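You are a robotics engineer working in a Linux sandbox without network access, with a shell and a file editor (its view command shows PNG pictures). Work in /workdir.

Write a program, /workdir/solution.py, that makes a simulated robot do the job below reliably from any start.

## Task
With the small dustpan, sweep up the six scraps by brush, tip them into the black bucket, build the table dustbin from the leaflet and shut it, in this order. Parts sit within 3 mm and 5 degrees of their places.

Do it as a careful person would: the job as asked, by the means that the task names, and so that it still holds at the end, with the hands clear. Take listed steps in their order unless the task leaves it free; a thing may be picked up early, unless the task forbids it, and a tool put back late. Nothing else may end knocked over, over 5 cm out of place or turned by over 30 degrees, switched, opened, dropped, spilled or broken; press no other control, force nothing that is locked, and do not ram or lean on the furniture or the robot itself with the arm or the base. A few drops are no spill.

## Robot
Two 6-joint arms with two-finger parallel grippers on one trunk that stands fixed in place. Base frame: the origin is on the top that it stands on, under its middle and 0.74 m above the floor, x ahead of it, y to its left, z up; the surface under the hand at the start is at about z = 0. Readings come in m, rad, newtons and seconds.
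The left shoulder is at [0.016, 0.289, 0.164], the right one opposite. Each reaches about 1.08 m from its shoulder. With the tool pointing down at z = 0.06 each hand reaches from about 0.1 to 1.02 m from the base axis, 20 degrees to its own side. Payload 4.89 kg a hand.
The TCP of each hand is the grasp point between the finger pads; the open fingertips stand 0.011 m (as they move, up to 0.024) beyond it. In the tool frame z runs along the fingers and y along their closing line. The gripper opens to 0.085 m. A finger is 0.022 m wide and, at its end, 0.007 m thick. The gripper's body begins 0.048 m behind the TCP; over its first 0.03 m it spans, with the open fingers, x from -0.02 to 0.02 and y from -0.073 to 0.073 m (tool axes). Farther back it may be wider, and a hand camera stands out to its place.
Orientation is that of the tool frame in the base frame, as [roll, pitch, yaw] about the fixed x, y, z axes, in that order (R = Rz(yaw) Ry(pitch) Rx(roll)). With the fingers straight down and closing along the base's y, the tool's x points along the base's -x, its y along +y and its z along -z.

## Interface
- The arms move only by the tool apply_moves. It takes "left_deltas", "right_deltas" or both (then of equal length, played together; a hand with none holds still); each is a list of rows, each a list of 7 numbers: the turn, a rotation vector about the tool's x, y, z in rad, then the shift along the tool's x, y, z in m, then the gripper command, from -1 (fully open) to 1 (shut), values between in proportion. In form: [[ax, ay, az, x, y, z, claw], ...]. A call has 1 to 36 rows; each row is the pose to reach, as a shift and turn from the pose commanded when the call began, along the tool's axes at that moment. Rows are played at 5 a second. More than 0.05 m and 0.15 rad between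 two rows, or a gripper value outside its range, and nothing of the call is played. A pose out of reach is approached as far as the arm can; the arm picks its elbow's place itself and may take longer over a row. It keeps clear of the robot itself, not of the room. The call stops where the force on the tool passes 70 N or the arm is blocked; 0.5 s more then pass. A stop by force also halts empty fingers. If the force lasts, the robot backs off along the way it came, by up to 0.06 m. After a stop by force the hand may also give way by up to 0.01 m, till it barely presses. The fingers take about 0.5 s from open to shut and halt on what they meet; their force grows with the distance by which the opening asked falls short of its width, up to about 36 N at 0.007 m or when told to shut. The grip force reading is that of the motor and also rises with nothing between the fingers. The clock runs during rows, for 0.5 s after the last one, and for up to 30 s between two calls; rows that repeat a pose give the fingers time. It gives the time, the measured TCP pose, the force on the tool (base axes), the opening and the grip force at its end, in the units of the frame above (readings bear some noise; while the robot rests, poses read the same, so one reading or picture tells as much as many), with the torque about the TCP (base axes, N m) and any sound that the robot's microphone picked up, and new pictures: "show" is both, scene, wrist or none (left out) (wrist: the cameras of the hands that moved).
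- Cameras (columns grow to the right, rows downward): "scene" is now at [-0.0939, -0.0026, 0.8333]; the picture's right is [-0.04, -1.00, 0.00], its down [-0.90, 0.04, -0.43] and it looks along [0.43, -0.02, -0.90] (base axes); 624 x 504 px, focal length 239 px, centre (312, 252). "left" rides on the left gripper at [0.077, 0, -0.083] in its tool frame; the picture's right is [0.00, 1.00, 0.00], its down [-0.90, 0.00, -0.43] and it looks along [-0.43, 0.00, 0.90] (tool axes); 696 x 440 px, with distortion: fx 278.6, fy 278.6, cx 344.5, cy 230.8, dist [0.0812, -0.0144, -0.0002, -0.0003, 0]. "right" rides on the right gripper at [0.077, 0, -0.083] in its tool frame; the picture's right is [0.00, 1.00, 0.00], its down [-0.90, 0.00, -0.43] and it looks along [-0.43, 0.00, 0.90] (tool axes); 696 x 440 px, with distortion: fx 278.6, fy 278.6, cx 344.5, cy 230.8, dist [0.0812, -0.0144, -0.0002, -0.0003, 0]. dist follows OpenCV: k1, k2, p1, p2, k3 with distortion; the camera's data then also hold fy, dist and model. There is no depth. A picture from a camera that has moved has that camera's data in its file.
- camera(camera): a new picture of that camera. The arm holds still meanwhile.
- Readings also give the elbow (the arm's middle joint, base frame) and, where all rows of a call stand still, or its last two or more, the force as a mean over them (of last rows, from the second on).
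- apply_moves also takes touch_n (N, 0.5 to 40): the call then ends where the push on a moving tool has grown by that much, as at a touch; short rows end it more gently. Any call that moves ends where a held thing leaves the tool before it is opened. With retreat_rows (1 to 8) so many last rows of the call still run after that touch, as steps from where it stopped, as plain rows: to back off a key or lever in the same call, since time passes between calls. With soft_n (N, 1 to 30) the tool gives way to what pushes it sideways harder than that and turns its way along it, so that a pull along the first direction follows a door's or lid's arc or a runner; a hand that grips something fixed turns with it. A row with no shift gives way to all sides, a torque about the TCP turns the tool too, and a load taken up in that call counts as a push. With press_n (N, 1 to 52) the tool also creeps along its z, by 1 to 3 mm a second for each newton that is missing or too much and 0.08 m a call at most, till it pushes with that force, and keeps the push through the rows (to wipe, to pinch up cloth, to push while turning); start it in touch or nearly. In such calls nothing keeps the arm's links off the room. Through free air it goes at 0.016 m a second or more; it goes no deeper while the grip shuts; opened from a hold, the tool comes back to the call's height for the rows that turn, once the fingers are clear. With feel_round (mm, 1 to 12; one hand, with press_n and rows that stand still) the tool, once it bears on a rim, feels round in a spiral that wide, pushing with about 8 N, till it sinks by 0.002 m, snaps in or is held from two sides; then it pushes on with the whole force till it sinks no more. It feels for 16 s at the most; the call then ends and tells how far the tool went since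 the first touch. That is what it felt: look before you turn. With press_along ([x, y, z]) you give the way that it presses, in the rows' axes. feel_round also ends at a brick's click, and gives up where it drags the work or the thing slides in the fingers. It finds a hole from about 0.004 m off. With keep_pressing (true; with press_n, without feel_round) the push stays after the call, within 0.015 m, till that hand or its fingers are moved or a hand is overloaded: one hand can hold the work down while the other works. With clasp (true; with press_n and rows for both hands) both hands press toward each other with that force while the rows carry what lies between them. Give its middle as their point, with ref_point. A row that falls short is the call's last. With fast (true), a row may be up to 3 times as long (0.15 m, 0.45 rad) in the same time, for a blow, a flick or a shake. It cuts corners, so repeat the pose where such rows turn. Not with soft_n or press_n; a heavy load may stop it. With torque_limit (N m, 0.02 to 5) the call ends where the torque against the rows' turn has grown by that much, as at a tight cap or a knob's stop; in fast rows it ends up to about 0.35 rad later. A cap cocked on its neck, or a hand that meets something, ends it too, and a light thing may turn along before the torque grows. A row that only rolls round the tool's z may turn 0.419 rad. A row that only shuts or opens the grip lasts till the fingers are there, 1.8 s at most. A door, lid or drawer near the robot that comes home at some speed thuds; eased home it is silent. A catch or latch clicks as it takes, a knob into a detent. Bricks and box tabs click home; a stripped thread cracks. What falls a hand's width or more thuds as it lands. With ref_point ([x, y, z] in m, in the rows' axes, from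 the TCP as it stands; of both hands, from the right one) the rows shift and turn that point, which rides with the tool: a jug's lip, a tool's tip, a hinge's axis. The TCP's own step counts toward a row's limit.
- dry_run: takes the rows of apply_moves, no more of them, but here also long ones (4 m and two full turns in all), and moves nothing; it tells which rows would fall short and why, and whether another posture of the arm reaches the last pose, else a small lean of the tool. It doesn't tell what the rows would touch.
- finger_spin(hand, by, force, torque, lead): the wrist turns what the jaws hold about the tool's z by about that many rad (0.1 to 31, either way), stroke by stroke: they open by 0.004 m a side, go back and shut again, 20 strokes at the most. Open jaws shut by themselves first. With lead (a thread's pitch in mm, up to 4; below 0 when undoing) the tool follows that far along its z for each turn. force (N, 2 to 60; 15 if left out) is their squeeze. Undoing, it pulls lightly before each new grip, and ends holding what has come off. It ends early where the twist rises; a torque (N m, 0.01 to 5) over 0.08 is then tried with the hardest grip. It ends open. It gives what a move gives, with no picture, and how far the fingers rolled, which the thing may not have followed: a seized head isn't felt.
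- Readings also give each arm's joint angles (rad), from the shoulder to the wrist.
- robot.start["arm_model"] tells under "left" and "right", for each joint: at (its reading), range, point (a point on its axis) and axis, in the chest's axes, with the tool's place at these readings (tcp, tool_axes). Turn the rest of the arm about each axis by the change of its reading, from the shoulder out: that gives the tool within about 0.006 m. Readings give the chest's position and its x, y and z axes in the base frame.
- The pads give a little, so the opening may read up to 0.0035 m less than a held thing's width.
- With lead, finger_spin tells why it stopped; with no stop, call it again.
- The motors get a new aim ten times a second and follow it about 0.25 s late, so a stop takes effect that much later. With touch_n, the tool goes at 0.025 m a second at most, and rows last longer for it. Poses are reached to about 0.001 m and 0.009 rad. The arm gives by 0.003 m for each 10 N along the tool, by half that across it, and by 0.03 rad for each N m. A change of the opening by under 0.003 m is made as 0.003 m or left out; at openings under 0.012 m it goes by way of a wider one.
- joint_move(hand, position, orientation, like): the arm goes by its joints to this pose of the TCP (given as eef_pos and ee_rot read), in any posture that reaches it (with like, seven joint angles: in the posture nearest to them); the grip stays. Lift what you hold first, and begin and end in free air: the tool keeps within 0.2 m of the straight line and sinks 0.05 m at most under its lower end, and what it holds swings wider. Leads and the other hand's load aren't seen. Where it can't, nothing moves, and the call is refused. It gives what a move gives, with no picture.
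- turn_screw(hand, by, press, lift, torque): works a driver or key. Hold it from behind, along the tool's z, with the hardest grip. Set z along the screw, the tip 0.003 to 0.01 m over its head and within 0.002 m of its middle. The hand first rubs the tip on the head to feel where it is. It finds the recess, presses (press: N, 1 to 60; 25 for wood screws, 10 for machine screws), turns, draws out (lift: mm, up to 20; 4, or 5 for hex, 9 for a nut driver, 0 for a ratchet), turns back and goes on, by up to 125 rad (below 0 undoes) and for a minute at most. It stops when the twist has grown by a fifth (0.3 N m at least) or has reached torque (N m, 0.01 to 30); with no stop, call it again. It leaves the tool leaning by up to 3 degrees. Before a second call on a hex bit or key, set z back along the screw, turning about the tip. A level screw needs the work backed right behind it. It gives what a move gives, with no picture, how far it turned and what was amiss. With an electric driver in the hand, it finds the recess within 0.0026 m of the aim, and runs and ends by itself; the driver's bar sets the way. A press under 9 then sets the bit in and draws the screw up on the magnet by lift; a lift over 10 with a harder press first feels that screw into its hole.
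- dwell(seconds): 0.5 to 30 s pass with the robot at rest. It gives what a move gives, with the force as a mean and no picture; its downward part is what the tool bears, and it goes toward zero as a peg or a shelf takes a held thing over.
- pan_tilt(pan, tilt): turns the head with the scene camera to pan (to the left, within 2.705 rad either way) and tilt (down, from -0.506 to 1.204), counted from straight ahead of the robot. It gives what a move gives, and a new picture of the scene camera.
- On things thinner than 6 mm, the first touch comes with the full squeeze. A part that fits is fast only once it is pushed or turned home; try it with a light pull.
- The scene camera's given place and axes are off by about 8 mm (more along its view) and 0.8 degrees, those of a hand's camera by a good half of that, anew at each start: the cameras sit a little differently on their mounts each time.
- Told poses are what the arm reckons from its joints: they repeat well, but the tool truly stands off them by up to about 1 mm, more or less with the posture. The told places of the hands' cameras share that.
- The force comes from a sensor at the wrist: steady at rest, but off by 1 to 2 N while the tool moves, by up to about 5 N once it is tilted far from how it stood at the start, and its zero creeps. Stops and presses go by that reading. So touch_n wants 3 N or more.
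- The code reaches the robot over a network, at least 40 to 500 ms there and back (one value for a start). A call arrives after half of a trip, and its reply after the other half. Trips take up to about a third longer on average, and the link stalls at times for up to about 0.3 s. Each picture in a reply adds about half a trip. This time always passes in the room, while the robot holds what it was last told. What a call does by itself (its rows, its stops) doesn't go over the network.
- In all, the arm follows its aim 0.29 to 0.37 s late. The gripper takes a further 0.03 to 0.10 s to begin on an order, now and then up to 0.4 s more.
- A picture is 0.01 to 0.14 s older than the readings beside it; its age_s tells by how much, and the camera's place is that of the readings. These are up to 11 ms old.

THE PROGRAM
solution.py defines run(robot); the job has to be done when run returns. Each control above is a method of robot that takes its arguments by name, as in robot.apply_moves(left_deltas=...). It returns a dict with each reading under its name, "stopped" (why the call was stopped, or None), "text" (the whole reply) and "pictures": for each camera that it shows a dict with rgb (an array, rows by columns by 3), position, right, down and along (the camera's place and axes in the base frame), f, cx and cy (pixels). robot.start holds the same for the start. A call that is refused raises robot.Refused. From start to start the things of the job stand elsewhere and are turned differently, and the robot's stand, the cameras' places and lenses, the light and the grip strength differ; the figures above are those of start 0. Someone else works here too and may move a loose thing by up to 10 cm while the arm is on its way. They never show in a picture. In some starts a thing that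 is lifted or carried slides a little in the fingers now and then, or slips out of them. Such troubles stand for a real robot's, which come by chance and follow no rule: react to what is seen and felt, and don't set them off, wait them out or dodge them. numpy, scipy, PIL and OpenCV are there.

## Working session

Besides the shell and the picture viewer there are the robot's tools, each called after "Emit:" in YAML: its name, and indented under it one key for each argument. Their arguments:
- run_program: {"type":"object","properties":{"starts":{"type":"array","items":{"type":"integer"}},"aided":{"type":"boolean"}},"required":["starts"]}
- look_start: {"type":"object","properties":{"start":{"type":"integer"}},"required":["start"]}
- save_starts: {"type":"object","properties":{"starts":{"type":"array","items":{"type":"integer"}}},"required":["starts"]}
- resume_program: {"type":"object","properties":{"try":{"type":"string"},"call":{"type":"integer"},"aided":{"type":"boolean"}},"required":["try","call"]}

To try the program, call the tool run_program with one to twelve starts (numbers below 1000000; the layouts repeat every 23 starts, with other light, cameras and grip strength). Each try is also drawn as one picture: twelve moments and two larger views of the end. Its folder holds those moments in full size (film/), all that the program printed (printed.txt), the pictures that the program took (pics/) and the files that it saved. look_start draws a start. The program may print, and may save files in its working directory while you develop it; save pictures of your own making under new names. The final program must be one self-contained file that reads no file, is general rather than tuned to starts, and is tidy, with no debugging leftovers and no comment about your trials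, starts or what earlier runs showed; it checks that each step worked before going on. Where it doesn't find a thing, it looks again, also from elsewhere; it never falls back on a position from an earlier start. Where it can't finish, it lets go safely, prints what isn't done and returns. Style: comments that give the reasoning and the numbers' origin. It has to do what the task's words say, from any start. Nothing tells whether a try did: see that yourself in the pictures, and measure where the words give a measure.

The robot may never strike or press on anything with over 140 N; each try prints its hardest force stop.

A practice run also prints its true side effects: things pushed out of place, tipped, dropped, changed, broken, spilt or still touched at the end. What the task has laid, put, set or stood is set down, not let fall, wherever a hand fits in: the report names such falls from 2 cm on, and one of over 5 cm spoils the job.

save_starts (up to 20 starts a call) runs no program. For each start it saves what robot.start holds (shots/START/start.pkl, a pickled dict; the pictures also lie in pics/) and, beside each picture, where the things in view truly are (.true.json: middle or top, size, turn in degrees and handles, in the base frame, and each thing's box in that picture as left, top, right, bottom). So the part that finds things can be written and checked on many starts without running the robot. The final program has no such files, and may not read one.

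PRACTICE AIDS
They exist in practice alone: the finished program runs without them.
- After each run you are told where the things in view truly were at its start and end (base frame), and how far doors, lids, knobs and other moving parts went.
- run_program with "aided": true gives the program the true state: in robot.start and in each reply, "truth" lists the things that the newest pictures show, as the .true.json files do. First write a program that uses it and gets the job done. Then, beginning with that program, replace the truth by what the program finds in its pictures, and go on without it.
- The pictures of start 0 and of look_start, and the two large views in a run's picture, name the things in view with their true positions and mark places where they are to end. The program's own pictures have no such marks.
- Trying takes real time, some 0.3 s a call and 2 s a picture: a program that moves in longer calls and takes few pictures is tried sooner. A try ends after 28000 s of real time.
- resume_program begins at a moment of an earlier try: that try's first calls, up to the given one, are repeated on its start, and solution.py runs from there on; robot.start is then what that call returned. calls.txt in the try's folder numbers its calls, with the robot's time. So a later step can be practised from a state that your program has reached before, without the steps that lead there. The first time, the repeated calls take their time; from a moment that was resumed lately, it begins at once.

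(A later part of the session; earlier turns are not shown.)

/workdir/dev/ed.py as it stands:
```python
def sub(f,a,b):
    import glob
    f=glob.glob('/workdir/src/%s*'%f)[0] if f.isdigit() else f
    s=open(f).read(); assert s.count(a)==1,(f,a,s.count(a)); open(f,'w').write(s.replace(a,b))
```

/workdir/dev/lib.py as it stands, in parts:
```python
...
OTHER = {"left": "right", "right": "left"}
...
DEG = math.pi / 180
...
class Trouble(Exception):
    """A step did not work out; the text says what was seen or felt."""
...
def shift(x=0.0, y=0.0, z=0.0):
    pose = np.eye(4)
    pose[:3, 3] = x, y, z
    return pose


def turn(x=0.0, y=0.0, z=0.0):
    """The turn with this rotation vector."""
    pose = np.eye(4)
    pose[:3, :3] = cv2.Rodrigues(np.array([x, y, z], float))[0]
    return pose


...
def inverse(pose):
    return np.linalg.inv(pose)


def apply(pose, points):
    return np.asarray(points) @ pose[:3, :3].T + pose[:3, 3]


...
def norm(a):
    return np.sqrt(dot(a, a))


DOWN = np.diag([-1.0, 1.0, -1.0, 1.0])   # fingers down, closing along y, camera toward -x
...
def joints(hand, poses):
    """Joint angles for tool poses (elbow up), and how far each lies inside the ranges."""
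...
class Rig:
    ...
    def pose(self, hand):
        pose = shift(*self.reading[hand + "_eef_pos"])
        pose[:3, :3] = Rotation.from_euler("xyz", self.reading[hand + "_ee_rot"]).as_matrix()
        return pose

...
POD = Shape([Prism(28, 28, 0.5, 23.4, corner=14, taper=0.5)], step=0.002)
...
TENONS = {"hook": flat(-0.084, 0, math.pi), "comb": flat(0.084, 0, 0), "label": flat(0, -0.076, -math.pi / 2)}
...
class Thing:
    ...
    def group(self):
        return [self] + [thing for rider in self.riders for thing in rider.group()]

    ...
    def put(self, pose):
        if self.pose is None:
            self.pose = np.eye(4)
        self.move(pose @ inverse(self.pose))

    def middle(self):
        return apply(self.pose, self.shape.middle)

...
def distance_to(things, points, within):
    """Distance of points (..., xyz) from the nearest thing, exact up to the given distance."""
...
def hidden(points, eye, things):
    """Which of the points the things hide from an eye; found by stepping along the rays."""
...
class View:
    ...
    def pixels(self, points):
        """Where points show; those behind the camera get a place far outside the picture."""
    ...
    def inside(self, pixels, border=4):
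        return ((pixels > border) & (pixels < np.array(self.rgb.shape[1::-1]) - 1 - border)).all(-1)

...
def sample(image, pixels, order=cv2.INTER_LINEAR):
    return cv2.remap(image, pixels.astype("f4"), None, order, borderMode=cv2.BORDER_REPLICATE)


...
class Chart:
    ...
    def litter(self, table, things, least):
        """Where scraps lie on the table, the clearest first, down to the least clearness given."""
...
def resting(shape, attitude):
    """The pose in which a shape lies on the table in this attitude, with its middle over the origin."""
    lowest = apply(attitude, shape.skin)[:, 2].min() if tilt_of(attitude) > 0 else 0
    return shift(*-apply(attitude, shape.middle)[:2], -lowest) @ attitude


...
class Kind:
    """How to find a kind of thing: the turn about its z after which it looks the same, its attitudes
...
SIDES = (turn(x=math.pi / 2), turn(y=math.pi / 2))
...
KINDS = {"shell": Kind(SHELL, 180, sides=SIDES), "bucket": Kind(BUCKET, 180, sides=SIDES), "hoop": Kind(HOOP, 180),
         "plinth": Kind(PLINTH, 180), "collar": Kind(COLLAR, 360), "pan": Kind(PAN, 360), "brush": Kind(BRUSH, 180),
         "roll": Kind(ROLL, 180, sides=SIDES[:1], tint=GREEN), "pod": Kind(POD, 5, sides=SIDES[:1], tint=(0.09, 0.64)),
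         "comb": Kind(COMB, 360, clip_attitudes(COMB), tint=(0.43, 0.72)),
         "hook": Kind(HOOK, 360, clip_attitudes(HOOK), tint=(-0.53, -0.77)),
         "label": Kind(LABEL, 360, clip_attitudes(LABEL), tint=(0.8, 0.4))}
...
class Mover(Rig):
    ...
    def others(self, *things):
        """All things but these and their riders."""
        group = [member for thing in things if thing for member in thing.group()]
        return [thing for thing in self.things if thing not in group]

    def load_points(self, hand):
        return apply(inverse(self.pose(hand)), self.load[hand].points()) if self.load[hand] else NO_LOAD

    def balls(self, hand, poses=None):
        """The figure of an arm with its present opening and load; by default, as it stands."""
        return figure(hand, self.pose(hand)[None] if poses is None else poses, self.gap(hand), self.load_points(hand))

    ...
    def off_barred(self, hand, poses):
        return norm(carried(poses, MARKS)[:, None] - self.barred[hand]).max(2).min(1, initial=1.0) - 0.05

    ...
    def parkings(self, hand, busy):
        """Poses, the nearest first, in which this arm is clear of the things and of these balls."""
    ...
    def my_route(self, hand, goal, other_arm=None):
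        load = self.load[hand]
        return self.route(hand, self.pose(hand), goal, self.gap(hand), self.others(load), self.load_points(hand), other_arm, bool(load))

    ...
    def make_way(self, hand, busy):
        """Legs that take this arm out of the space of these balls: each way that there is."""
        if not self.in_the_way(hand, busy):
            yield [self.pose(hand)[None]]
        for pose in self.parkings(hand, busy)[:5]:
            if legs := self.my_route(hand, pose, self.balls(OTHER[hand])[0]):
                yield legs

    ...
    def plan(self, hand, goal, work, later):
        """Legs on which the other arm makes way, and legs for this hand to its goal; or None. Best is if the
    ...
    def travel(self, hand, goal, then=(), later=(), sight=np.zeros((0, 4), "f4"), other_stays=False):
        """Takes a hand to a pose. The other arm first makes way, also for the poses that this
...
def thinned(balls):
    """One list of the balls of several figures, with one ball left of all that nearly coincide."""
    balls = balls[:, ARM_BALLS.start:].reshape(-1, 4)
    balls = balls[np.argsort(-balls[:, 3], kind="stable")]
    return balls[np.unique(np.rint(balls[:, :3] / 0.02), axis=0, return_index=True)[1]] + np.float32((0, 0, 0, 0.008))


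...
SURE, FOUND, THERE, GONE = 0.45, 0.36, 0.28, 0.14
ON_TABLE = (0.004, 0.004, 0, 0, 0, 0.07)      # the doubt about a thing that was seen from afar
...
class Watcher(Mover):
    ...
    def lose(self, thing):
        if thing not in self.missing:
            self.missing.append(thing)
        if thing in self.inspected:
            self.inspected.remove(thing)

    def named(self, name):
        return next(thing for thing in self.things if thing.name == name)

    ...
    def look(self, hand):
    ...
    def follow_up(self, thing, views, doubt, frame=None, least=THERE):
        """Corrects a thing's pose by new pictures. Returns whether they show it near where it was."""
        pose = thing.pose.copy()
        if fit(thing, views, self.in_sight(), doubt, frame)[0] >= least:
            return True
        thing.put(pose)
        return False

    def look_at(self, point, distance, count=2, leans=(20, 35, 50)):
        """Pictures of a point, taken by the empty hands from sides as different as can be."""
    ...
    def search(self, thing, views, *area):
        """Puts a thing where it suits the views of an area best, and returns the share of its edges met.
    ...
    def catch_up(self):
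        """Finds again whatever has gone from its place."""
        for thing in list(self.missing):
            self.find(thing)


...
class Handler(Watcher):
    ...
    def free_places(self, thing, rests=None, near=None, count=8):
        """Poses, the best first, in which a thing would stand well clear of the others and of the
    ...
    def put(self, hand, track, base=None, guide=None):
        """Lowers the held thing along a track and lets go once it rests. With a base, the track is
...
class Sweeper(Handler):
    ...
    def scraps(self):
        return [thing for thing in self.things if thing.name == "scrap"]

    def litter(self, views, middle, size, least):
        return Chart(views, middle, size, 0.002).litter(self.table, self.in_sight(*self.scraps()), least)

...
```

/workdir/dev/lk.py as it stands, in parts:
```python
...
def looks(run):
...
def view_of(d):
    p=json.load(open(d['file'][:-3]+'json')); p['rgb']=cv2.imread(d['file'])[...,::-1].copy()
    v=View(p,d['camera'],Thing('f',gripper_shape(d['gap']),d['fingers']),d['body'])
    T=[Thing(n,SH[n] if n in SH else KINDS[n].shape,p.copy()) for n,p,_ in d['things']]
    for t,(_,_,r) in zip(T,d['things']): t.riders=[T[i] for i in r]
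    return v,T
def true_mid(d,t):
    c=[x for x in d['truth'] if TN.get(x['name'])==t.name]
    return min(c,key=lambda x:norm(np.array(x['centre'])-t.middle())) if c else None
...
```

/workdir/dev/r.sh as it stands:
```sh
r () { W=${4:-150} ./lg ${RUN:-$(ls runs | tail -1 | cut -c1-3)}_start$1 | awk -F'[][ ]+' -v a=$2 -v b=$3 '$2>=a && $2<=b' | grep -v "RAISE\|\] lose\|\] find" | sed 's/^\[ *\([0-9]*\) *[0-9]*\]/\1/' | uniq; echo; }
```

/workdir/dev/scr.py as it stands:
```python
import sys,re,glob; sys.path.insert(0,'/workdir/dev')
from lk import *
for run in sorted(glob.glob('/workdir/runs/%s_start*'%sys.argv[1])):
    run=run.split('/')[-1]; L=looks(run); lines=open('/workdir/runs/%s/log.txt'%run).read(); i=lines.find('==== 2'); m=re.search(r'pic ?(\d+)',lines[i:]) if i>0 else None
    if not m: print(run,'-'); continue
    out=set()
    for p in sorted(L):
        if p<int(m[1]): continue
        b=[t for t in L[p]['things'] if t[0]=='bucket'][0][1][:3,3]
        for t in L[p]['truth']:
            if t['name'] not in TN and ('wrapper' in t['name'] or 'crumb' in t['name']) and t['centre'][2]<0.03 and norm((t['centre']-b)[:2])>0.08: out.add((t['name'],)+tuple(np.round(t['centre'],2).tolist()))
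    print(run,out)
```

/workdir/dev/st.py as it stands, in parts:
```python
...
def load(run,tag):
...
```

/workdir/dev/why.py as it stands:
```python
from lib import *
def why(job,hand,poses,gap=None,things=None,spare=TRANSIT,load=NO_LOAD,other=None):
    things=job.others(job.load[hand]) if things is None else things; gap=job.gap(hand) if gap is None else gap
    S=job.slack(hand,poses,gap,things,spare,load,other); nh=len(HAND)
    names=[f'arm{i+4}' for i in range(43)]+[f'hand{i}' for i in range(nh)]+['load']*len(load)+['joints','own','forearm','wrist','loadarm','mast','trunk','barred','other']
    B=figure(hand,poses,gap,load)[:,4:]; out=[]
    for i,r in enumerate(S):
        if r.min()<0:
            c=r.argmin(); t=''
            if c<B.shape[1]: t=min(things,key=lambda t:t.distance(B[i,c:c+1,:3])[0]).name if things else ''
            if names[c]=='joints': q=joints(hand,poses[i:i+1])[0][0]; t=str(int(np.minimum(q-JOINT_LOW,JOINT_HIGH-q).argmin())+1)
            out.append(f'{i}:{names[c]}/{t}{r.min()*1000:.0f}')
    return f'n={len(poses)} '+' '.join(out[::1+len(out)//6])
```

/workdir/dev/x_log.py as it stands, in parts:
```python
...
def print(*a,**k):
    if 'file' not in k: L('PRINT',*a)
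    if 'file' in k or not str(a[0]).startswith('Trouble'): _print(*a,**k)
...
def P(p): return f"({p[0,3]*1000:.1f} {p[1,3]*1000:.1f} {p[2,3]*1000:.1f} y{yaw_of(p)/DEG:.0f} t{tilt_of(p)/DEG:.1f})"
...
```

View /workdir/pics/t.png

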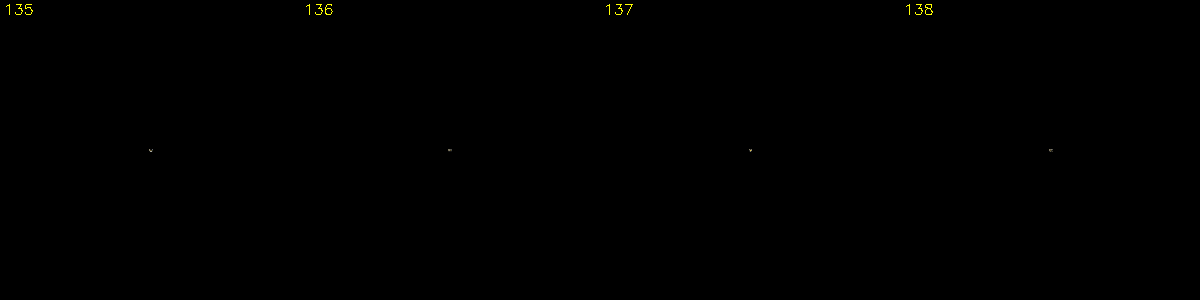

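```bash
cd /workdir/dev; cat crop.py; python3 crop.py 057_start22 0.03 135,0.48,-0.1,0.013 136,0.48,-0.1,0.013 137,0.48,-0.1,0.013 138,0.48,-0.1,0.013; grep -n "pod" ../runs/057_start22/log.txt | head -12 | cut -c1-160
```

```text
# crop.py RUN size x y z pic... : crops round a world point
import sys,glob,cv2,numpy as np
sys.path.insert(0,'/workdir/dev')
from lk import *
run=sys.argv[1]; S=float(sys.argv[2]); L=looks(run); ims=[]
for a in sys.argv[3:]:
    n,*p=a.split(','); v=view_of(L[int(n)])[0]
    if p: pt=np.array(list(map(float,p))+[0])[:3]/1000
    c=v.pixels(pt); r=S/norm(v.camera[:3,3]-pt)*280/2
    M=np.array([[150/r,0,150-c[0]*150/r],[0,150/r,150-c[1]*150/r]])
    im=cv2.warpAffine(v.rgb[...,::-1].copy(),M,(300,300),flags=cv2.INTER_CUBIC); cv2.putText(im,n,(3,14),0,0.5,(0,255,255),1); ims.append(im)
ims+=[0*ims[0]]*(-len(ims)%4 if len(ims)>4 else 0)
cv2.imwrite('/workdir/pics/t.png',np.vstack([np.hstack(ims[i:i+4]) for i in range(0,len(ims),4)]))
12:[  61    82]  locate pod 0.81 (462.6 -92.0 0.0 y-1 t0.0)  | true-mid [-1. -0.  0.] y68.0 t0
205:[ 684  1261] ==== 4 lay the pod in (real 1562s)
206:[ 684  1261] seat pod 0.01
207:[ 684  1261]  close_on pod <right w28 c0.85 at[ 0.  0. 36.] lean0>
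208:[ 692  1276]   fu pod pic132 0.78/86 d[-0.2  0.4  0. ] 0.2deg (462.4 -91.6 0.0 y-1 t0.0)  | true-mid [-0. -0.  0.] y68.0 t0
211:[ 696  1283]   fu pod pic133 0.44/76 d[-0.9  0.7 -0.1] 0.0deg (461.6 -91.0 -0.1 y-1 t0.3)  | true-mid [ 0. -0.  0.] y68.0 t0
212:[ 698  1285]  hold pod pic134 0.78/75 0.76/75  d[ 0.1  0.4 -0.1] r[0.1 0.4 0. ] (461.3 -90.9 24.8 y-1 t0.5)  | true-mid [ 1. -1.  0.] y68.0 t0
214:[ 703  1292]   STOPPED stopped: INJECTED pod left the tool
215:[ 703  1292]   RAISE Trouble the right hand stopped: INJECTED pod left the tool in travel
216:[ 703  1292]  PRINT Trouble: the right hand stopped: INJECTED pod left the tool.
217:[ 703  1292]  lose pod
218:[ 703  1292]  find pod
```

View /workdir/pics/t.png

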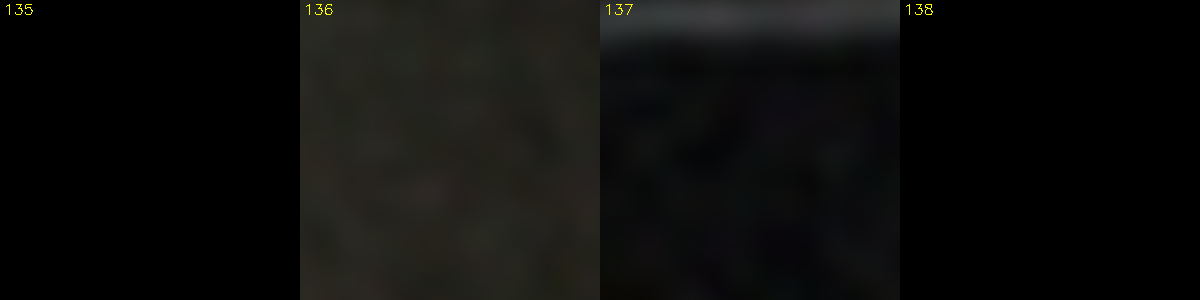

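```bash
cd /workdir/dev; python3 crop.py 057_start22 0.07 135,480,-98,13 136 137 138 132,462,-92,13 133 134
```

```text
(no output)
```

View /workdir/pics/t.png

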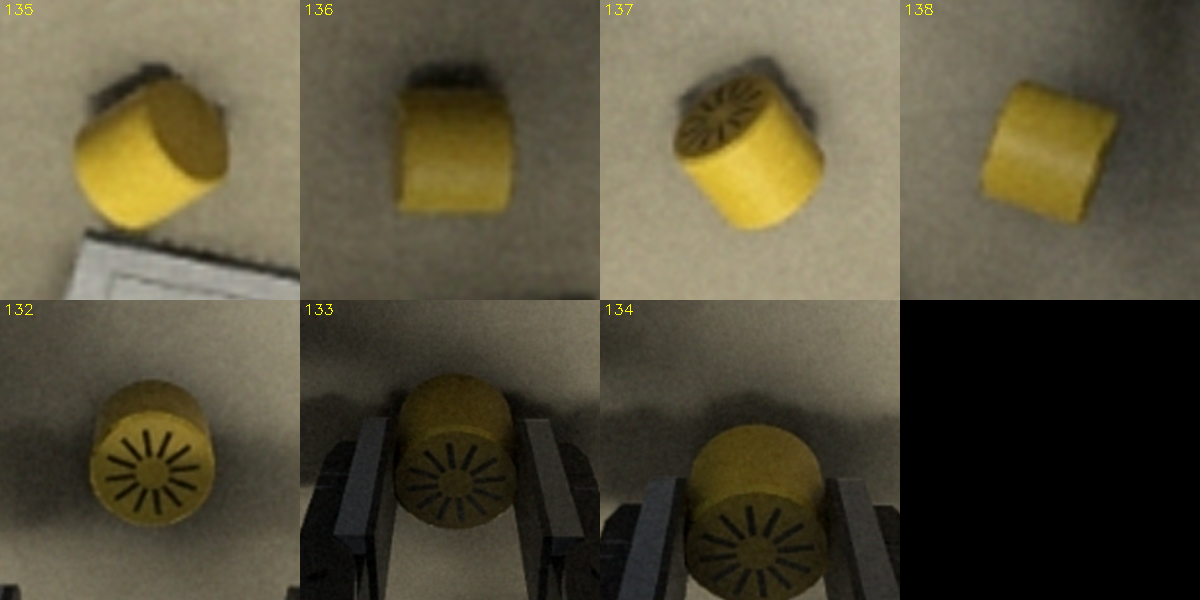

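```bash
cd /workdir/dev;  export OMP_NUM_THREADS=1 && cat > q5.py <<'E'
from lk import *
def slits(pose, view):
    ray=view.camera[:3,3]-apply(pose,(0,0,0.0234)); facing=ray@pose[:3,2]/norm(ray)
    angle,radius=np.meshgrid(np.arange(0,360,5)*DEG,(0.007,0.009))
    ring=apply(pose,np.dstack([radius*np.cos(angle),radius*np.sin(angle),0*angle+0.0234]))
    b=sample(view.tones,view.pixels(ring))[...,0]
    return round(facing,2),round(norm(ray),2),np.std(b-ndimage.uniform_filter1d(b,6,mode='wrap')).round(3)
LK=looks('057_start22'); T=view_of(LK[138])[1]
from st import load
j=load('057_start22','721_take')[0]; p=j.named('pod').pose
for k in range(135,139):
    v=view_of(LK[k])[0]; print(k,slits(p,v),slits(p@shift(z=0.024)@turn(x=math.pi),v))
for n in range(12,24):
    LK=looks(f'057_start{n}'); out=[]
    for k in sorted(LK):
        v,T=view_of(LK[k]); t=[q for q in T if q.name=='pod']
        if t and t[0].pose[2,3]<0.02 and norm(v.camera[:3,3]-t[0].middle())<0.25 and v.inside(v.pixels(t[0].middle()),30) and not hidden(apply(t[0].pose,[(0,0,0.025)]),v.camera[:3,3],[q for q in T if q.name!='table']+v.fingers)[0]: out.append(tuple(map(float,slits(t[0].pose,v))))
    print(n,out[:7])
E
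python3 q5.py
```

```text
135 (np.float64(-0.57), np.float64(0.34), np.float32(0.008)) (np.float64(0.52), np.float64(0.33), np.float32(0.005))
136 (np.float64(-0.16), np.float64(0.33), np.float32(0.012)) (np.float64(0.09), np.float64(0.33), np.float32(0.006))
137 (np.float64(0.53), np.float64(0.27), np.float32(0.029)) (np.float64(-0.59), np.float64(0.28), np.float32(0.008))
138 (np.float64(-0.05), np.float64(0.31), np.float32(0.011)) (np.float64(-0.02), np.float64(0.31), np.float32(0.014))
12 [(0.87, 0.19, 0.19200000166893005), (0.91, 0.18, 0.17100000381469727), (0.77, 0.12, 0.13899999856948853), (0.91, 0.18, 0.18000000715255737), (0.88, 0.22, 0.1899999976158142), (0.83, 0.16, 0.33000001311302185), (0.87, 0.18, 0.25600001215934753)]
13 [(0.93, 0.18, 0.2160000056028366), (0.85, 0.19, 0.23600000143051147), (0.68, 0.13, 0.37400001287460327), (0.76, 0.15, 0.32499998807907104), (0.82, 0.23, 0.27399998903274536), (0.73, 0.19, 0.36500000953674316), (0.85, 0.2, 0.14000000059604645)]
14 [(0.9, 0.18, 0.15199999511241913), (0.77, 0.12, 0.125), (0.9, 0.18, 0.1889999955892563), (0.77, 0.12, 0.2280000001192093), (0.9, 0.18, 0.19499999284744263), (0.73, 0.23, 0.057999998331069946)]
15 []
16 [(0.8, 0.14, 0.4189999997615814), (0.88, 0.18, 0.3199999928474426), (0.47, 0.2, 0.1120000034570694), (0.55, 0.21, 0.13600000739097595), (0.63, 0.22, 0.15700000524520874), (0.91, 0.18, 0.20600000023841858), (0.77, 0.12, 0.14800000190734863)]
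17 [(0.72, 0.2, 0.1599999964237213)]
18 [(0.7, 0.19, 0.16200000047683716), (0.78, 0.22, 0.11599999666213989), (0.67, 0.24, 0.08100000023841858), (0.78, 0.16, 0.22100000083446503), (0.78, 0.19, 0.1720000058412552), (0.62, 0.13, 0.12399999797344208), (0.77, 0.19, 0.19200000166893005)]
19 [(0.78, 0.22, 0.1469999998807907), (0.74, 0.23, 0.12200000137090683), (0.91, 0.18, 0.12800000607967377), (0.8, 0.12, 0.12200000137090683), (0.91, 0.18, 0.13300000131130219), (0.84, 0.2, 0.21899999678134918), (0.67, 0.14, 0.34200000762939453)]
20 [(0.71, 0.24, 0.3449999988079071), (0.7, 0.24, 0.21299999952316284), (0.85, 0.21, 0.26499998569488525), (0.84, 0.14, 0.4129999876022339), (0.88, 0.17, 0.3240000009536743), (0.89, 0.2, 0.2750000059604645), (0.84, 0.14, 0.4480000138282776)]
21 [(0.89, 0.18, 0.2669999897480011), (0.75, 0.24, 0.31299999356269836), (0.6, 0.23, 0.16300000250339508), (0.92, 0.18, 0.25200000405311584), (0.92, 0.18, 0.25), (0.75, 0.24, 0.3230000138282776), (0.75, 0.24, 0.3179999887943268)]
22 [(0.81, 0.16, 0.37700000405311584), (0.53, 0.17, 0.26899999380111694), (0.63, 0.21, 0.1979999989271164), (0.83, 0.22, 0.25), (0.68, 0.17, 0.38499999046325684), (0.75, 0.18, 0.3269999921321869), (0.87, 0.22, 0.23899999260902405)]
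23 [(0.79, 0.24, 0.2370000034570694), (0.91, 0.18, 0.21400000154972076), (0.77, 0.12, 0.16599999368190765), (0.6, 0.19, 0.16200000047683716), (0.62, 0.19, 0.04399999976158142), (0.81, 0.19, 0.07500000298023224), (0.77, 0.24, 0.24500000476837158)]
```

```bash
cd /workdir && cat > /tmp/e3.py <<'E'
import sys; sys.path.insert(0,'/workdir/dev')
from ed import sub
sub('54','''        self.falls = [resting(shape, prop @ attitude) for attitude in (*attitudes, *sides) for prop in (np.eye(4), *props)]
''','''        self.falls = [resting(shape, prop @ attitude) for attitude in (*attitudes, *sides) for prop in (np.eye(4), *props)]
        self.stands = self.rests if tint is None else self.falls      # in which it may be set down
''')
sub('54','''"pod": Kind(POD, 5, sides=SIDES[:1], tint=(0.09, 0.64)),''','''"pod": Kind(POD, 5, sides=(SIDES[0], DOWN), tint=(0.09, 0.64)),''')
sub('54','''def same_place(name''','''def vented(pose, views):
    """Above 0 if the pod's top is up at this pose, below 0 if its plain foot is. Along circles over the
    top's slits the brightness wavers by 0.1 or more, and on the foot by 0.01."""
    angles, radii = np.meshgrid(np.arange(0, 360, 5) * DEG, (0.007, 0.009))
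    circles, total = apply(pose, np.dstack([radii * np.cos(angles), radii * np.sin(angles), np.full_like(radii, POD.high[2])])), 0.0
    for view in views:
        ray = view.camera[:3, 3] - circles[0, 0]
        if ray @ pose[:3, 2] > 0.25 * norm(ray):
            brightness = sample(view.tones, view.pixels(circles))[..., 0]
            total += min(np.std(brightness - ndimage.uniform_filter1d(brightness, 6, mode="wrap")), 0.1) - 0.035
    return total


def same_place(name''')
sub('62','''        """Which way up a clip lies shows only from near by and from several sides."""
        pose = thing.pose.copy()
        if self.search(thing, self.look_at(thing.middle(), 0.17, 3, (35, 50)), thing.middle()[:2], 0.16, 0.002) < THERE:
            thing.put(pose)
            self.lose(thing)
            raise Trouble(f"the {thing.name} is not where it was")
''','''        """Which way up a clip or the pod lies shows only from near by and from several sides."""
        pose, views = thing.pose.copy(), self.look_at(thing.middle(), 0.17, 3, (35, 50))
        if self.search(thing, views, thing.middle()[:2], 0.16, 0.002) < THERE:
            thing.put(pose)
            self.lose(thing)
            raise Trouble(f"the {thing.name} is not where it was")
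        if thing.name == "pod":
            thing.put(max(thing.pose.copy(), thing.pose @ shift(*2 * POD.middle) @ DOWN, key=lambda pose: vented(pose, views)))
''')
sub('62','''# clips of which it is known which way up they lie''','''# small things of which it is known which way up they lie''')
sub('62','''                self.things += thing.group()
''','''                self.things += thing.group()
        self.inspected = [self.named("pod")]      # it stands on its foot, unless something happens to it
''')
sub('64','''            if thing.name in TENONS and thing not in self.inspected:''','''            if thing.name in (*TENONS, "pod") and thing not in self.inspected:''')
sub('64','''max(KINDS[thing.name].rests, key''','''max(KINDS[thing.name].stands, key''')
sub('64','''self.free_places(thing, KINDS[thing.name].rests, near''','''self.free_places(thing, KINDS[thing.name].stands, near''')
E
python3 /tmp/e3.py; grep -n "^DOWN" src/*; grep -E "PRINT|STOPPED|fallen| drag |scraps pic|====| tip | bring|set_up" runs/057_start13/log.txt | cut -c1-220 | uniq | sed -n 1,70p
```

```text
src/10_geometry.py:117:DOWN = np.diag([-1.0, 1.0, -1.0, 1.0])   # fingers down, closing along y, camera toward -x
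[   0     0] ==== 0 find the things (real 0s)
[  76   130]  fallen collar pic 16 0.51 (471.6 445.7 -1.1 y-163 t1.2)  | true-mid [2. 1. 1.] y-162.0 t0 21s
[ 108   192]  fallen collar pic 24 0.5 (471.3 446.0 -1.4 y-162 t1.3)  | true-mid [2. 1. 1.] y-162.0 t0 33s
[ 124   237]  fallen collar pic 28 0.5 (472.0 447.9 -2.5 y-162 t1.6)  | true-mid [ 1. -1.  2.] y-162.0 t0 18s
[ 136   279] scraps pic 31 [(184, -99), (208, -29), (302, -127), (308, -59), (248, -79), (238, -137)]
[ 136   279] ==== 1 sweep the scraps into the bucket (real 593s)
[ 136   279] set_up 0.0
[ 136   279]   bring roll 0
[ 158   342]   bring hook 0
[ 193   410]  bring pan
[ 244   489]  scraps pic 56 [(-70, -165), (-87, -91), (-25, -115), (-4, -171), (46, -130), (15, -69)]
[ 293   580]  scraps pic 64 [(-100, -215), (-108, -142), (31, -155), (-64, -97)]
[ 303   598] set_up 0.0
[ 303   598]   bring plinth 0
[ 328   658]  bring pan
[ 390   749]  scraps pic 86 [(-70, -138), (-28, -74), (70, -171), (32, -65), (150, -41), (130, -19)]
[ 424   830]  scraps pic 90 [(-70, -137), (-57, -60), (-49, -20), (68, -172)]
[ 457   909]  scraps pic 94 [(-69, -136), (71, -171)]
[ 489   976]  scraps pic 98 [(-71, -135)]
[ 519  1038]  scraps pic 102 []
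[ 565  1102] tip 0.0
[ 565  1102]  bring bucket
[ 582  1165]    STOPPED stopped: INJECTED bucket left the tool
[ 582  1165]   PRINT Trouble: the right hand stopped: INJECTED bucket left the tool.
[ 601  1195]    fallen bucket pic 119 0.65 (402.2 279.9 11.6 y11 t0.3)  | true-mid [1. 1. 0.] y11.0 t0 14s
[ 640  1286] PRINT Trouble: the bucket is not where it was.
[ 649  1306] tip 0.25
[ 708  1405] PRINT Trouble: the bucket is not where it was.
[ 717  1428] tip 0.5
[ 772  1511] PRINT Trouble: the bucket is not where it was.
[ 781  1535] tip 0.75
[ 840  1632] PRINT Trouble: the bucket is not where it was.
[ 848  1654] tip 1.0
[ 903  1744] PRINT Trouble: the bucket is not where it was.
[ 912  1768] PRINT Trouble: the bucket is not where it was.
[ 994  1884] scraps pic 195 [(403, 390)]
[ 994  1884] set_up 0.0
[ 994  1884]  RAISE NoWay there is no place from which to sweep the scraps up in set_up
[ 994  1884] PRINT Trouble: there is no place from which to sweep the scraps up.
[ 994  1884] set_up 0.25
[ 994  1884]  RAISE NoWay there is no place from which to sweep the scraps up in set_up
[ 994  1884] PRINT Trouble: there is no place from which to sweep the scraps up.
[ 994  1884] set_up 0.5
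[ 994  1884]  RAISE NoWay there is no place from which to sweep the scraps up in set_up
[ 994  1884] PRINT Trouble: there is no place from which to sweep the scraps up.
[ 994  1884] PRINT Stopped: there is no place from which to sweep the scraps up
```

```bash
cd /workdir && . dev/r.sh; RUN=057 r 13 582 680 170 | head -40; RUN=057 r 13 912 994 170 | head;  cd dev; python3 crop.py 057_start13 0.3 119,402,280,60 124 125 126; cp ../pics/t.png ../pics/t1.png; python3 crop.py 057_start13 0.15 193,403,390,5 194 195 192
```

```text
582 STOPPED stopped: INJECTED bucket left the tool
582 PRINT Trouble: the right hand stopped: INJECTED bucket left the tool.
601 locate bucket 0.41 (396.7 285.9 0.0 y11 t0.0) | T [ 6. -5. 12.] y11.0 t0
601 fallen bucket pic 119 0.65 (402.2 279.9 11.6 y11 t0.3) | T [1. 1. 0.] y11.0 t0 14s
601 close_on bucket <left w3 c1.89 at[ -0. -48. 120.] lean3>
606 fu bucket pic120 0.74/177 d[ 0.1 -0.4 0. ] 0.1deg (402.3 279.5 11.6 y11 t0.3) | T [1. 1. 0.] y11.0 t0
610 fu bucket pic121 0.71/149 d[ 0.1 -0.5 0.1] 0.1deg (403.0 279.6 11.8 y11 t0.2) | T [0. 0. 0.] y11.0 t0
612 hold bucket pic122 0.86/145 0.86/145 d[-0.3 0.5 0.3] r[-0.2 -0. -0.1] (402.7 278.8 36.3 y11 t0.4) | T [1. 1. 1.] y11.0 t0
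612 put left to(350.0 90.0 0.0 y170 t0.0)
617 hold bucket pic123 0.78/145 0.82/145 d[ 0.8 -0.9 0.5] r[-0.3 0.1 0.3] (349.8 88.9 24.8 y169 t0.4) | T [1. 0. 0.] y169.0 t1
619 feel left True left [ 0.3 -0. -3.5] F [-1. 0. 1.]
623 fu bucket pic124 0.61/178 d[-0. 0.4 0. ] 0.2deg (350.0 90.4 0.0 y169 t0.0) | T [0. 1. 0.] y170.0 t0
623 close_on pan <left w18 c1.56 at[ 0. 120. 44.] lean72>
628 fu pan pic125 0.63/321 d[-0.8 1.8 0. ] 0.0deg (213.9 51.3 0.0 y15 t0.0) | T [1. 0. 0.] y15.0 t0
632 fu pan pic126 0.53/263 d[-1.3 -0.2 -0.3] 0.3deg (213.5 51.2 -0.0 y15 t0.3) | T [1. 0. 0.] y15.0 t0
634 hold pan pic127 0.82/228 0.82/228 d[-0.1 -0.3 0.2] r[-0. -0.1 -0.1] (213.5 51.8 24.7 y15 t0.3) | T [ 1. -0. 1.] y15.0 t0
640 hold pan pic128 0.80/228 0.80/228 d[ 0.3 -0.5 0.2] r[-0. 0.1 -0.1] (351.7 99.4 156.4 y-10 t8.2) | T [ 1. -0. 1.] y-10.0 t8
640 fu bucket pic128 NOT 0.00/0 d[0. 0. 0.] 0.0deg (350.0 90.4 0.0 y169 t0.0) | T [0. 1. 0.] y170.0 t0
640 PRINT Trouble: the bucket is not where it was.
646 feel left True left [-0.4 0.2 -9.8] F [-1. 1. 1.]
649 tip 0.25
672 locate bucket 0.62 (350.3 90.8 0.0 y170 t0.0) | T [-0. 0. 0.] y170.0 t0

912 PRINT Trouble: the bucket is not where it was.
912 scan
966 locate bucket 0.65 (350.2 91.0 0.0 y170 t0.0) | T [-0. -0. -0.] y170.0 t0
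982 locate pan 0.59 (210.7 46.4 -0.0 y16 t0.0) | T [1. 0. 0.] y15.0 t0
994 scraps pic 195 [(403, 390)]
994 set_up 0.0
994 PRINT Trouble: there is no place from which to sweep the scraps up.
994 set_up 0.25
994 PRINT Trouble: there is no place from which to sweep the scraps up.
994 set_up 0.5
```

View /workdir/pics/t.png

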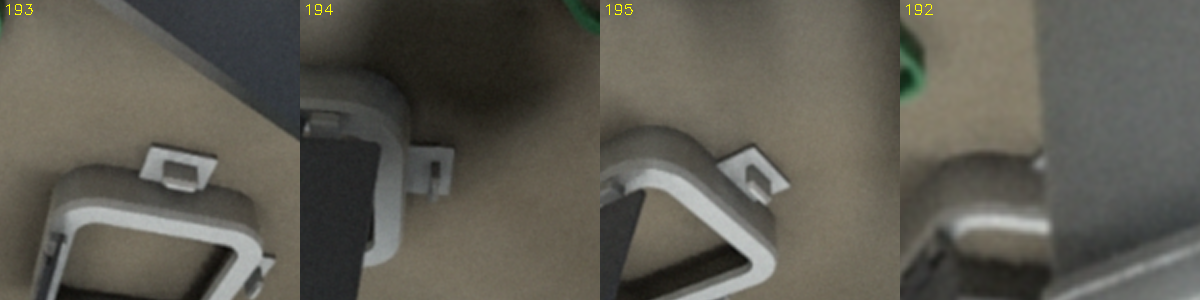

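```bash
cd /workdir/dev; cat > q6.py <<'E'
from lk import *
LK=looks('057_start13'); last=None
for k in sorted(LK):
    v,T=view_of(LK[k]); t=[q for q in T if q.name=='collar']
    m=t and true_mid(LK[k],t[0])
    if m:
        s=(tuple(np.round(np.array(m['centre'])*1000/3)*3),m['yaw'])
        if s!=last: print(k,s,t[0].middle().round(3))
        last=s
v,T=view_of(LK[128]); cv2.imwrite('../pics/t.png',v.rgb[...,::-1])
E
python3 q6.py | head -20
```

```text
13 ((np.float64(468.0), np.float64(459.0), np.float64(18.0)), -162.0) [0.468 0.458 0.018]
116 ((np.float64(474.0), np.float64(456.0), np.float64(18.0)), -156.0) [0.467 0.457 0.018]
```

View /workdir/pics/t.png

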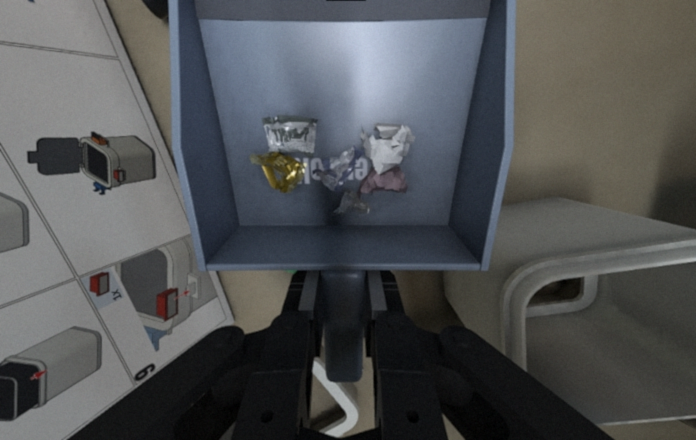

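```bash
cd /workdir && cat > /tmp/e4.py <<'E'
import sys; sys.path.insert(0,'/workdir/dev')
from ed import sub
sub('70','''        if not self.follow_up(bucket, [view], ON_TABLE):
            self.lose(bucket)
            raise Trouble("the bucket is not where it was")
        tools = bucket.pose @ inverse(before) @ poses @ inverse(self.hold[hand])
''','''        # Where the pan hides the bucket, the other hand has to look.
        if not (self.follow_up(bucket, [view], ON_TABLE)
                or self.follow_up(bucket, self.look_at(bucket.middle(), 0.3, 2, (50, 65)), ON_TABLE)):
            self.lose(bucket)
            raise Trouble("the bucket is not where it was")
        tools = bucket.pose @ inverse(before) @ poses @ inverse(self.hold[hand])
        self.travel(hand, tools[0], then=tools)
''')
sub('70','''        self.catch_up()      # or a thing that has been moved would pass for scraps
        found = [place for place in self.litter(views, spot[:2], 0.4, 0.6) if norm(place - spot) < 0.17]
''','''        # A thing that has been moved, even by a little, would pass for scraps.
        found = np.reshape(self.litter(views, spot[:2], 0.4, 0.6), (-1, 3))
        for thing in self.others(pan, *self.scraps(), *self.load.values()):
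            if thing.loose and distance_to([thing], found, 0.04).min(initial=1) < 0.025 and not self.follow_up(thing, views, ON_TABLE):
                self.lose(thing)
        self.catch_up()
        found = [place for place in self.litter(views, spot[:2], 0.4, 0.6) if norm(place - spot) < 0.17]
''')
E
python3 /tmp/e4.py; grep -n "def distance_to" -A12 src/40_shapes.py; grep -E "PRINT|STOPPED|fallen| drag |scraps pic|====| tip | bring|set_up" runs/057_start16/log.txt | cut -c1-200 | uniq | sed -n 1,70p; python3 dev/scr.py 057 | grep -A3 "16"
```

```text
[   0     0] ==== 0 find the things (real 0s)
[  73   146] scraps pic 15 [(166, -339), (160, -265), (286, -321), (216, -297), (264, -255), (230, -355)]
[  73   146] ==== 1 sweep the scraps into the bucket (real 286s)
[  73   146] set_up 0.0
[  73   146]   bring hook 0
[ 105   233]  bring pan
[ 159   340]  scraps pic 34 [(47, -143), (-1, -199), (-51, -71), (-20, -136), (-81, -132), (12, -86)]
[ 189   420]  scraps pic 38 [(-58, -59), (-82, -131)]
[ 220   507]  scraps pic 42 [(-82, -133)]
[ 251   578]  scraps pic 46 []
[ 300   664] tip 0.0
[ 300   664]  bring bucket
[ 353   814]   bring pan
[ 384   875]     STOPPED stopped in row 31 (right hand): the held thing left the tool; the commanded pose is now the measured one
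[ 384   875]    PRINT Trouble: the right hand stopped in row 31 (right hand): the held thing left the tool; the commanded pose is now the measured one.
[ 401   904]     fallen pan pic 76 0.59 (331.6 -453.2 2.7 y172 t1.2)  | true-mid [ 1.  4. -1.] y172.0 t0 10s
[ 468  1016] ==== 2 lay the plinth (real 1250s)
[ 468  1016]  bring comb 0
[ 501  1093] bring plinth
[ 523  1138] ==== 3 lay the rolls in (real 1364s)
[ 590  1252] ==== 4 lay the pod in (real 1459s)
[ 609  1291]   STOPPED stopped: INJECTED pod left the tool
[ 609  1291]  PRINT Trouble: the right hand stopped: INJECTED pod left the tool.
[ 628  1322]   fallen pod pic 126 0.66 (276.5 -66.7 20.8 y-87 t0.7)  | true-mid [ 0. -0.  0.] y57.0 t0 5s
[ 663  1397] ==== 5 click the shell on (real 1606s)
[ 684  1439]   STOPPED stopped: INJECTED shell left the tool
[ 684  1439]  PRINT Trouble: the right hand stopped: INJECTED shell left the tool.
[ 756  1567] ==== 6 hang the bucket in (real 1752s)
[ 775  1599]   STOPPED stopped: INJECTED bucket left the tool
[ 775  1599]  PRINT Trouble: the left hand stopped: INJECTED bucket left the tool.
[ 792  1627]   fallen bucket pic 155 0.79 (302.9 231.6 43.4 y-174 t87.5)  | true-mid [-0. -0.  1.] y6.0 t88 11s
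[ 792  1627]  drag bucket
[ 824  1698]   fallen bucket pic 159 0.66 (288.9 153.1 43.6 y-174 t87.5)  | true-mid [0. 0. 1.] y6.0 t88 11s
[ 824  1698]  drag bucket
[ 851  1756]   fallen bucket pic 163 0.68 (274.8 75.5 43.7 y-174 t87.5)  | true-mid [0. 1. 1.] y6.0 t88 12s
[ 934  1905]  scraps pic 181 [(311, 358)]
[ 934  1905]  set_up 0.0
[ 934  1905]   bring pan
[ 948  1963]    PRINT Trouble: the right hand finds no way to [0.18 0.23 0.07].
[ 982  2051]    PRINT Trouble: the right hand finds no way to [0.18 0.22 0.07].
[1018  2149]    PRINT Trouble: the right hand finds no way to [0.18 0.23 0.07].
[1024  2191]  PRINT Trouble: the right hand finds no way to [0.18 0.23 0.07].
[1024  2191]  set_up 0.25
[1040  2216]   bring pan
[1051  2266]    PRINT Trouble: the right hand finds no way to [0.18 0.23 0.07].
[1085  2354]    PRINT Trouble: the right hand finds no way to [0.18 0.23 0.07].
[1119  2447]    PRINT Trouble: the right hand finds no way to [0.18 0.23 0.07].
[1125  2489]  PRINT Trouble: the right hand finds no way to [0.18 0.23 0.07].
[1125  2489]  set_up 0.5
[1142  2516]   bring pan
[1153  2566]    PRINT Trouble: the right hand finds no way to [0.18 0.23 0.07].
[1187  2654]    PRINT Trouble: the right hand finds no way to [0.18 0.23 0.07].
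[1221  2744]    PRINT Trouble: the right hand finds no way to [0.18 0.23 0.07].
[1227  2785]  PRINT Trouble: the right hand finds no way to [0.18 0.23 0.07].
[1283  2891] ==== 7 lay the hoop on (real 4058s)
[1293  2911]  STOPPED stopped in row 7 (right hand): the held thing left the tool; the commanded pose is now the measured one
[1293  2911]  PRINT Trouble: the right hand stopped in row 7 (right hand): the held thing left the tool; the commanded pose is now the measured one.
[1314  2948]   fallen hoop pic 258 0.69 (434.6 44.8 -0.0 y90 t0.0)  | true-mid [-1. -1.  0.] y-90.0 t0 7s
[1332  2989]   STOPPED stopped: INJECTED hoop left the tool
[1332  2989]  PRINT Trouble: the right hand stopped: INJECTED hoop left the tool.
[1352  3024]   fallen hoop pic 265 0.68 (431.2 44.2 0.0 y-90 t0.1)  | true-mid [-0. -0. -0.] y-90.0 t0 6s
[1387  3091] ==== 8 click the collar on (real 4303s)
[1441  3194] ==== 9 click the hook on (real 4429s)
[1461  3236]   STOPPED stopped: INJECTED hook left the tool
[1461  3236]  PRINT Trouble: the right hand stopped: INJECTED hook left the tool.
[1483  3269]   fallen hook pic 286 0.65 (477.3 -47.6 -0.9 y-137 t0.7)  | true-mid [1. 0. 1.] y42.0 t0 13s
[1499  3311]   fallen hook pic 289 0.54 (477.6 -47.4 -0.4 y-138 t0.4)  | true-mid [1. 0. 0.] y42.0 t0 10s
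[1550  3424] ==== 10 click the comb on (real 4712s)
[1595  3507] ==== 11 click the label on (real 4824s)
[1611  3544]  bring label
057_start16 {('milk sweet wrapper', 0.31, 0.36, 0.01)}
057_start17 -
057_start18 set()
057_start19 set()
```

```bash
cd /workdir/dev; grep -n "def distance_to" -A14 ../src/*.py | cut -d- -f3- | head -20; ls ../runs/057_start16/*.pkl | xargs -n1 basename | tr '\n' ' '; cat > q7.py <<'E'
from st import *
from why import *
import sys
j,name,a,k=load(sys.argv[1],sys.argv[2])
print([(t.name, *t.middle()[:2].round(2).tolist()) for t in j.things])
hand,goal=a[:2]; other=OTHER[hand]
print(hand,j.pose(hand)[:3,3].round(2),'->',goal[:3,3].round(2),'other',j.pose(other)[:3,3].round(2),'barred',{h:len(b) for h,b in j.barred.items()}, 'load',j.load[hand] and j.load[hand].name)
ahead=np.array([goal,*k.get('then',())]); print('off barred',j.off_barred(hand,ahead).min())
print(why(j,hand,ahead,load=j.load_points(hand),spare=0))
for i in range(3): print('route',bool(j.my_route(hand,goal)))
work=thinned(j.balls(hand,ahead)); print('parkings',len(j.parkings(other,work)),'ways',len(list(j.make_way(other,work))))
print(bool(j.plan(hand,goal,work,())))
E
python3 q7.py 057_start16 948_travel; grep -E "^\[ *(93[4-9]|94[0-9]) " ../runs/057_start16/log.txt | cut -c1-220
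```

```text
../src/50_sight.py:51:def distance_to(things, points, within):
    """Distance of points (..., xyz) from the nearest thing, exact up to the given distance."""
    flat_points = points.reshape(-1, 3)
    least = np.full(len(flat_points), within, "f4")
    for thing in things:
        local = (flat_points - thing.pose[:3, 3]) @ thing.pose[:3, :3]
        near = np.flatnonzero(((local > thing.shape.low - within) & (local < thing.shape.high + within)).all(1))
        if len(near):
            least[near] = np.minimum(least[near], thing.shape.distance(local[near]))
    return least.reshape(points.shape[:-1])


def clearance(thing, others):
    """How far a thing is from the table or from the nearest other thing."""
    return min(thing.lowest(), distance_to(others, thing.points(), 0.05).min())
at1018_travel.pkl at1051_travel.pkl at1085_travel.pkl at1119_travel.pkl at1153_travel.pkl at1187_travel.pkl at1221_travel.pkl at1293_take.pkl at1332_travel.pkl at1461_travel.pkl at384_travel.pkl at609_travel.pkl at684_feel.pkl at775_travel.pkl at948_travel.pkl at982_travel.pkl looks.pkl snap1.pkl snap10.pkl snap11.pkl snap12.pkl snap13.pkl snap2.pkl snap3.pkl snap4.pkl snap5.pkl snap6.pkl snap7.pkl snap8.pkl snap9.pkl [('table', 0.32, -0.05), ('leaflet', 0.61, -0.09), ('shell', 0.26, -0.06), ('bucket', 0.28, 0.13), ('hoop', 0.43, 0.04), ('plinth', 0.26, -0.06), ('collar', 0.49, 0.29), ('lid', 0.56, 0.28), ('pan', 0.3, -0.53), ('brush', 0.44, -0.39), ('roll', 0.26, -0.02), ('roll', 0.26, -0.1), ('pod', 0.26, -0.06), ('comb', 0.29, -0.26), ('hook', 0.39, -0.29), ('label', 0.39, -0.18), ('scrap', 0.31, 0.36)]
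right [ 0.27 -0.53  0.07] -> [0.18 0.23 0.07] other [0.38 0.15 0.5 ] barred {'left': 0, 'right': 0} load pan
off barred 0.95
n=2 1:load/scrap-0
route True
route True
route True
parkings 8 ways 6
False
[ 934  1905]  scraps pic 181 [(311, 358)]
[ 934  1905]  set_up 0.0
[ 934  1905]   bring pan
[ 934  1905]    close_on pan <right w18 c0.62 at[ -0. 117.  44.] lean15>
[ 942  1952]     fu pan pic182 0.59/279 d[-0.3 -0.8  0. ] 0.0deg (382.5 -541.2 -0.0 y83 t0.0)  | true-mid [-1.  1.  0.] y83.0 t0
[ 944  1959]     feel right False left [0.3 0.3 0.4] F [ 1. -0.  1.]
[ 945  1960]     grip right 18.0
[ 946  1960]     fu pan pic183 0.47/224 d[-0.7 -0.6  0.6] 0.4deg (381.7 -541.7 0.5 y84 t0.0)  | true-mid [ 0.  0. -0.] y84.0 t0
[ 948  1963]    hold pan pic184 0.69/200 0.70/200  d[-0.2  0.1  0.1] r[-0.  -0.1 -0. ] (381.5 -541.6 25.2 y84 t0.1)  | true-mid [ 0.  1. -0.] y84.0 t0
[ 948  1963]    put right to(261.5 308.5 0.0 y135 t0.0)
[ 948  1963]     RAISE NoWay the right hand finds no way to [0.18 0.23 0.07] in travel
[ 948  1963]    PRINT Trouble: the right hand finds no way to [0.18 0.23 0.07].
```

```bash
cd /workdir/dev; cat >> q7.py <<'E'
for p in j.parkings(other,work):
    B=j.balls(other,p[None])[0]
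    print(p[:3,3].round(2),bool(j.my_route(other,p,j.balls(hand)[0])),[bool(j.my_route(hand,goal,B)) for _ in range(2)], why(j,hand,ahead[:1],load=j.load_points(hand),spare=0,other=B))
legs=j.my_route(hand,goal); print([l[-1][:3,3].round(2) for l in legs]); P=np.concatenate(legs)
print(np.degrees(joints(hand,P[::6])[0]).round())
E
python3 q7.py 057_start16 948_travel | tail -n +8
```

```text
parkings 8 ways 6
False
[0.38 0.15 0.5 ] True [False, False] n=1 
[0.38 0.15 0.5 ] True [False, False] n=1 
[0.38 0.15 0.5 ] True [False, False] n=1 
[0.48 0.07 0.38] True [True, True] n=1 
[0.48 0.07 0.5 ] True [True, True] n=1 
[0.29 0.23 0.5 ] True [False, False] n=1 
[0.27 0.06 0.5 ] True [False, False] n=1 
[ 0.34 -0.06  0.5 ] True [False, False] n=1 
[array([ 0.27, -0.53,  0.34]), array([0.18, 0.23, 0.34]), array([0.18, 0.23, 0.07])]
[[ -50.  -23.  146.  112.  101.  137.]
 [ -50.  -32.  132.   89.  101.  137.]
 [ -50.  -32.  115.   72.  101.  137.]
 [ -46.  -30.  112.   73.  102.  127.]
 [ -41.  -27.  111.   78.  104.  114.]
 [ -37.  -25.  111.   83.  105.  102.]
 [ -32.  -22.  110.   88.  105.   89.]
 [ -27.  -20.  109.   93.  105.   76.]
 [ -22.  -17.  108.   98.  104.   64.]
 [ -17.  -14.  107.  103.  102.   51.]
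 [ -12.  -11.  106.  106.  100.   39.]
 [  -8.   -9.  104.  109.   97.   27.]
 [  -3.   -6.  102.  111.   94.   15.]
 [   2.   -4.  100.  112.   91.    3.]
 [   7.   -1.   98.  111.   88.   -9.]
 [  12.    1.   95.  110.   84.  -21.]
 [  17.    3.   92.  109.   82.  -33.]
 [  21.    6.   89.  106.   79.  -45.]
 [  26.    8.   86.  102.   77.  -58.]
 [  31.   10.   82.   98.   76.  -70.]
 [  36.   13.   79.   93.   75.  -83.]
 [  41.   15.   75.   89.   75.  -96.]
 [  46.   18.   70.   84.   75. -108.]
 [  50.   21.   66.   79.   77. -121.]
 [  55.   24.   61.   74.   79. -133.]
 [  60.   27.   56.   70.   81. -146.]
 [  65.   30.   51.   67.   84. -158.]
 [  66.   30.   65.   81.   85. -160.]
 [  66.   33.   77.   96.   85. -160.]]
```

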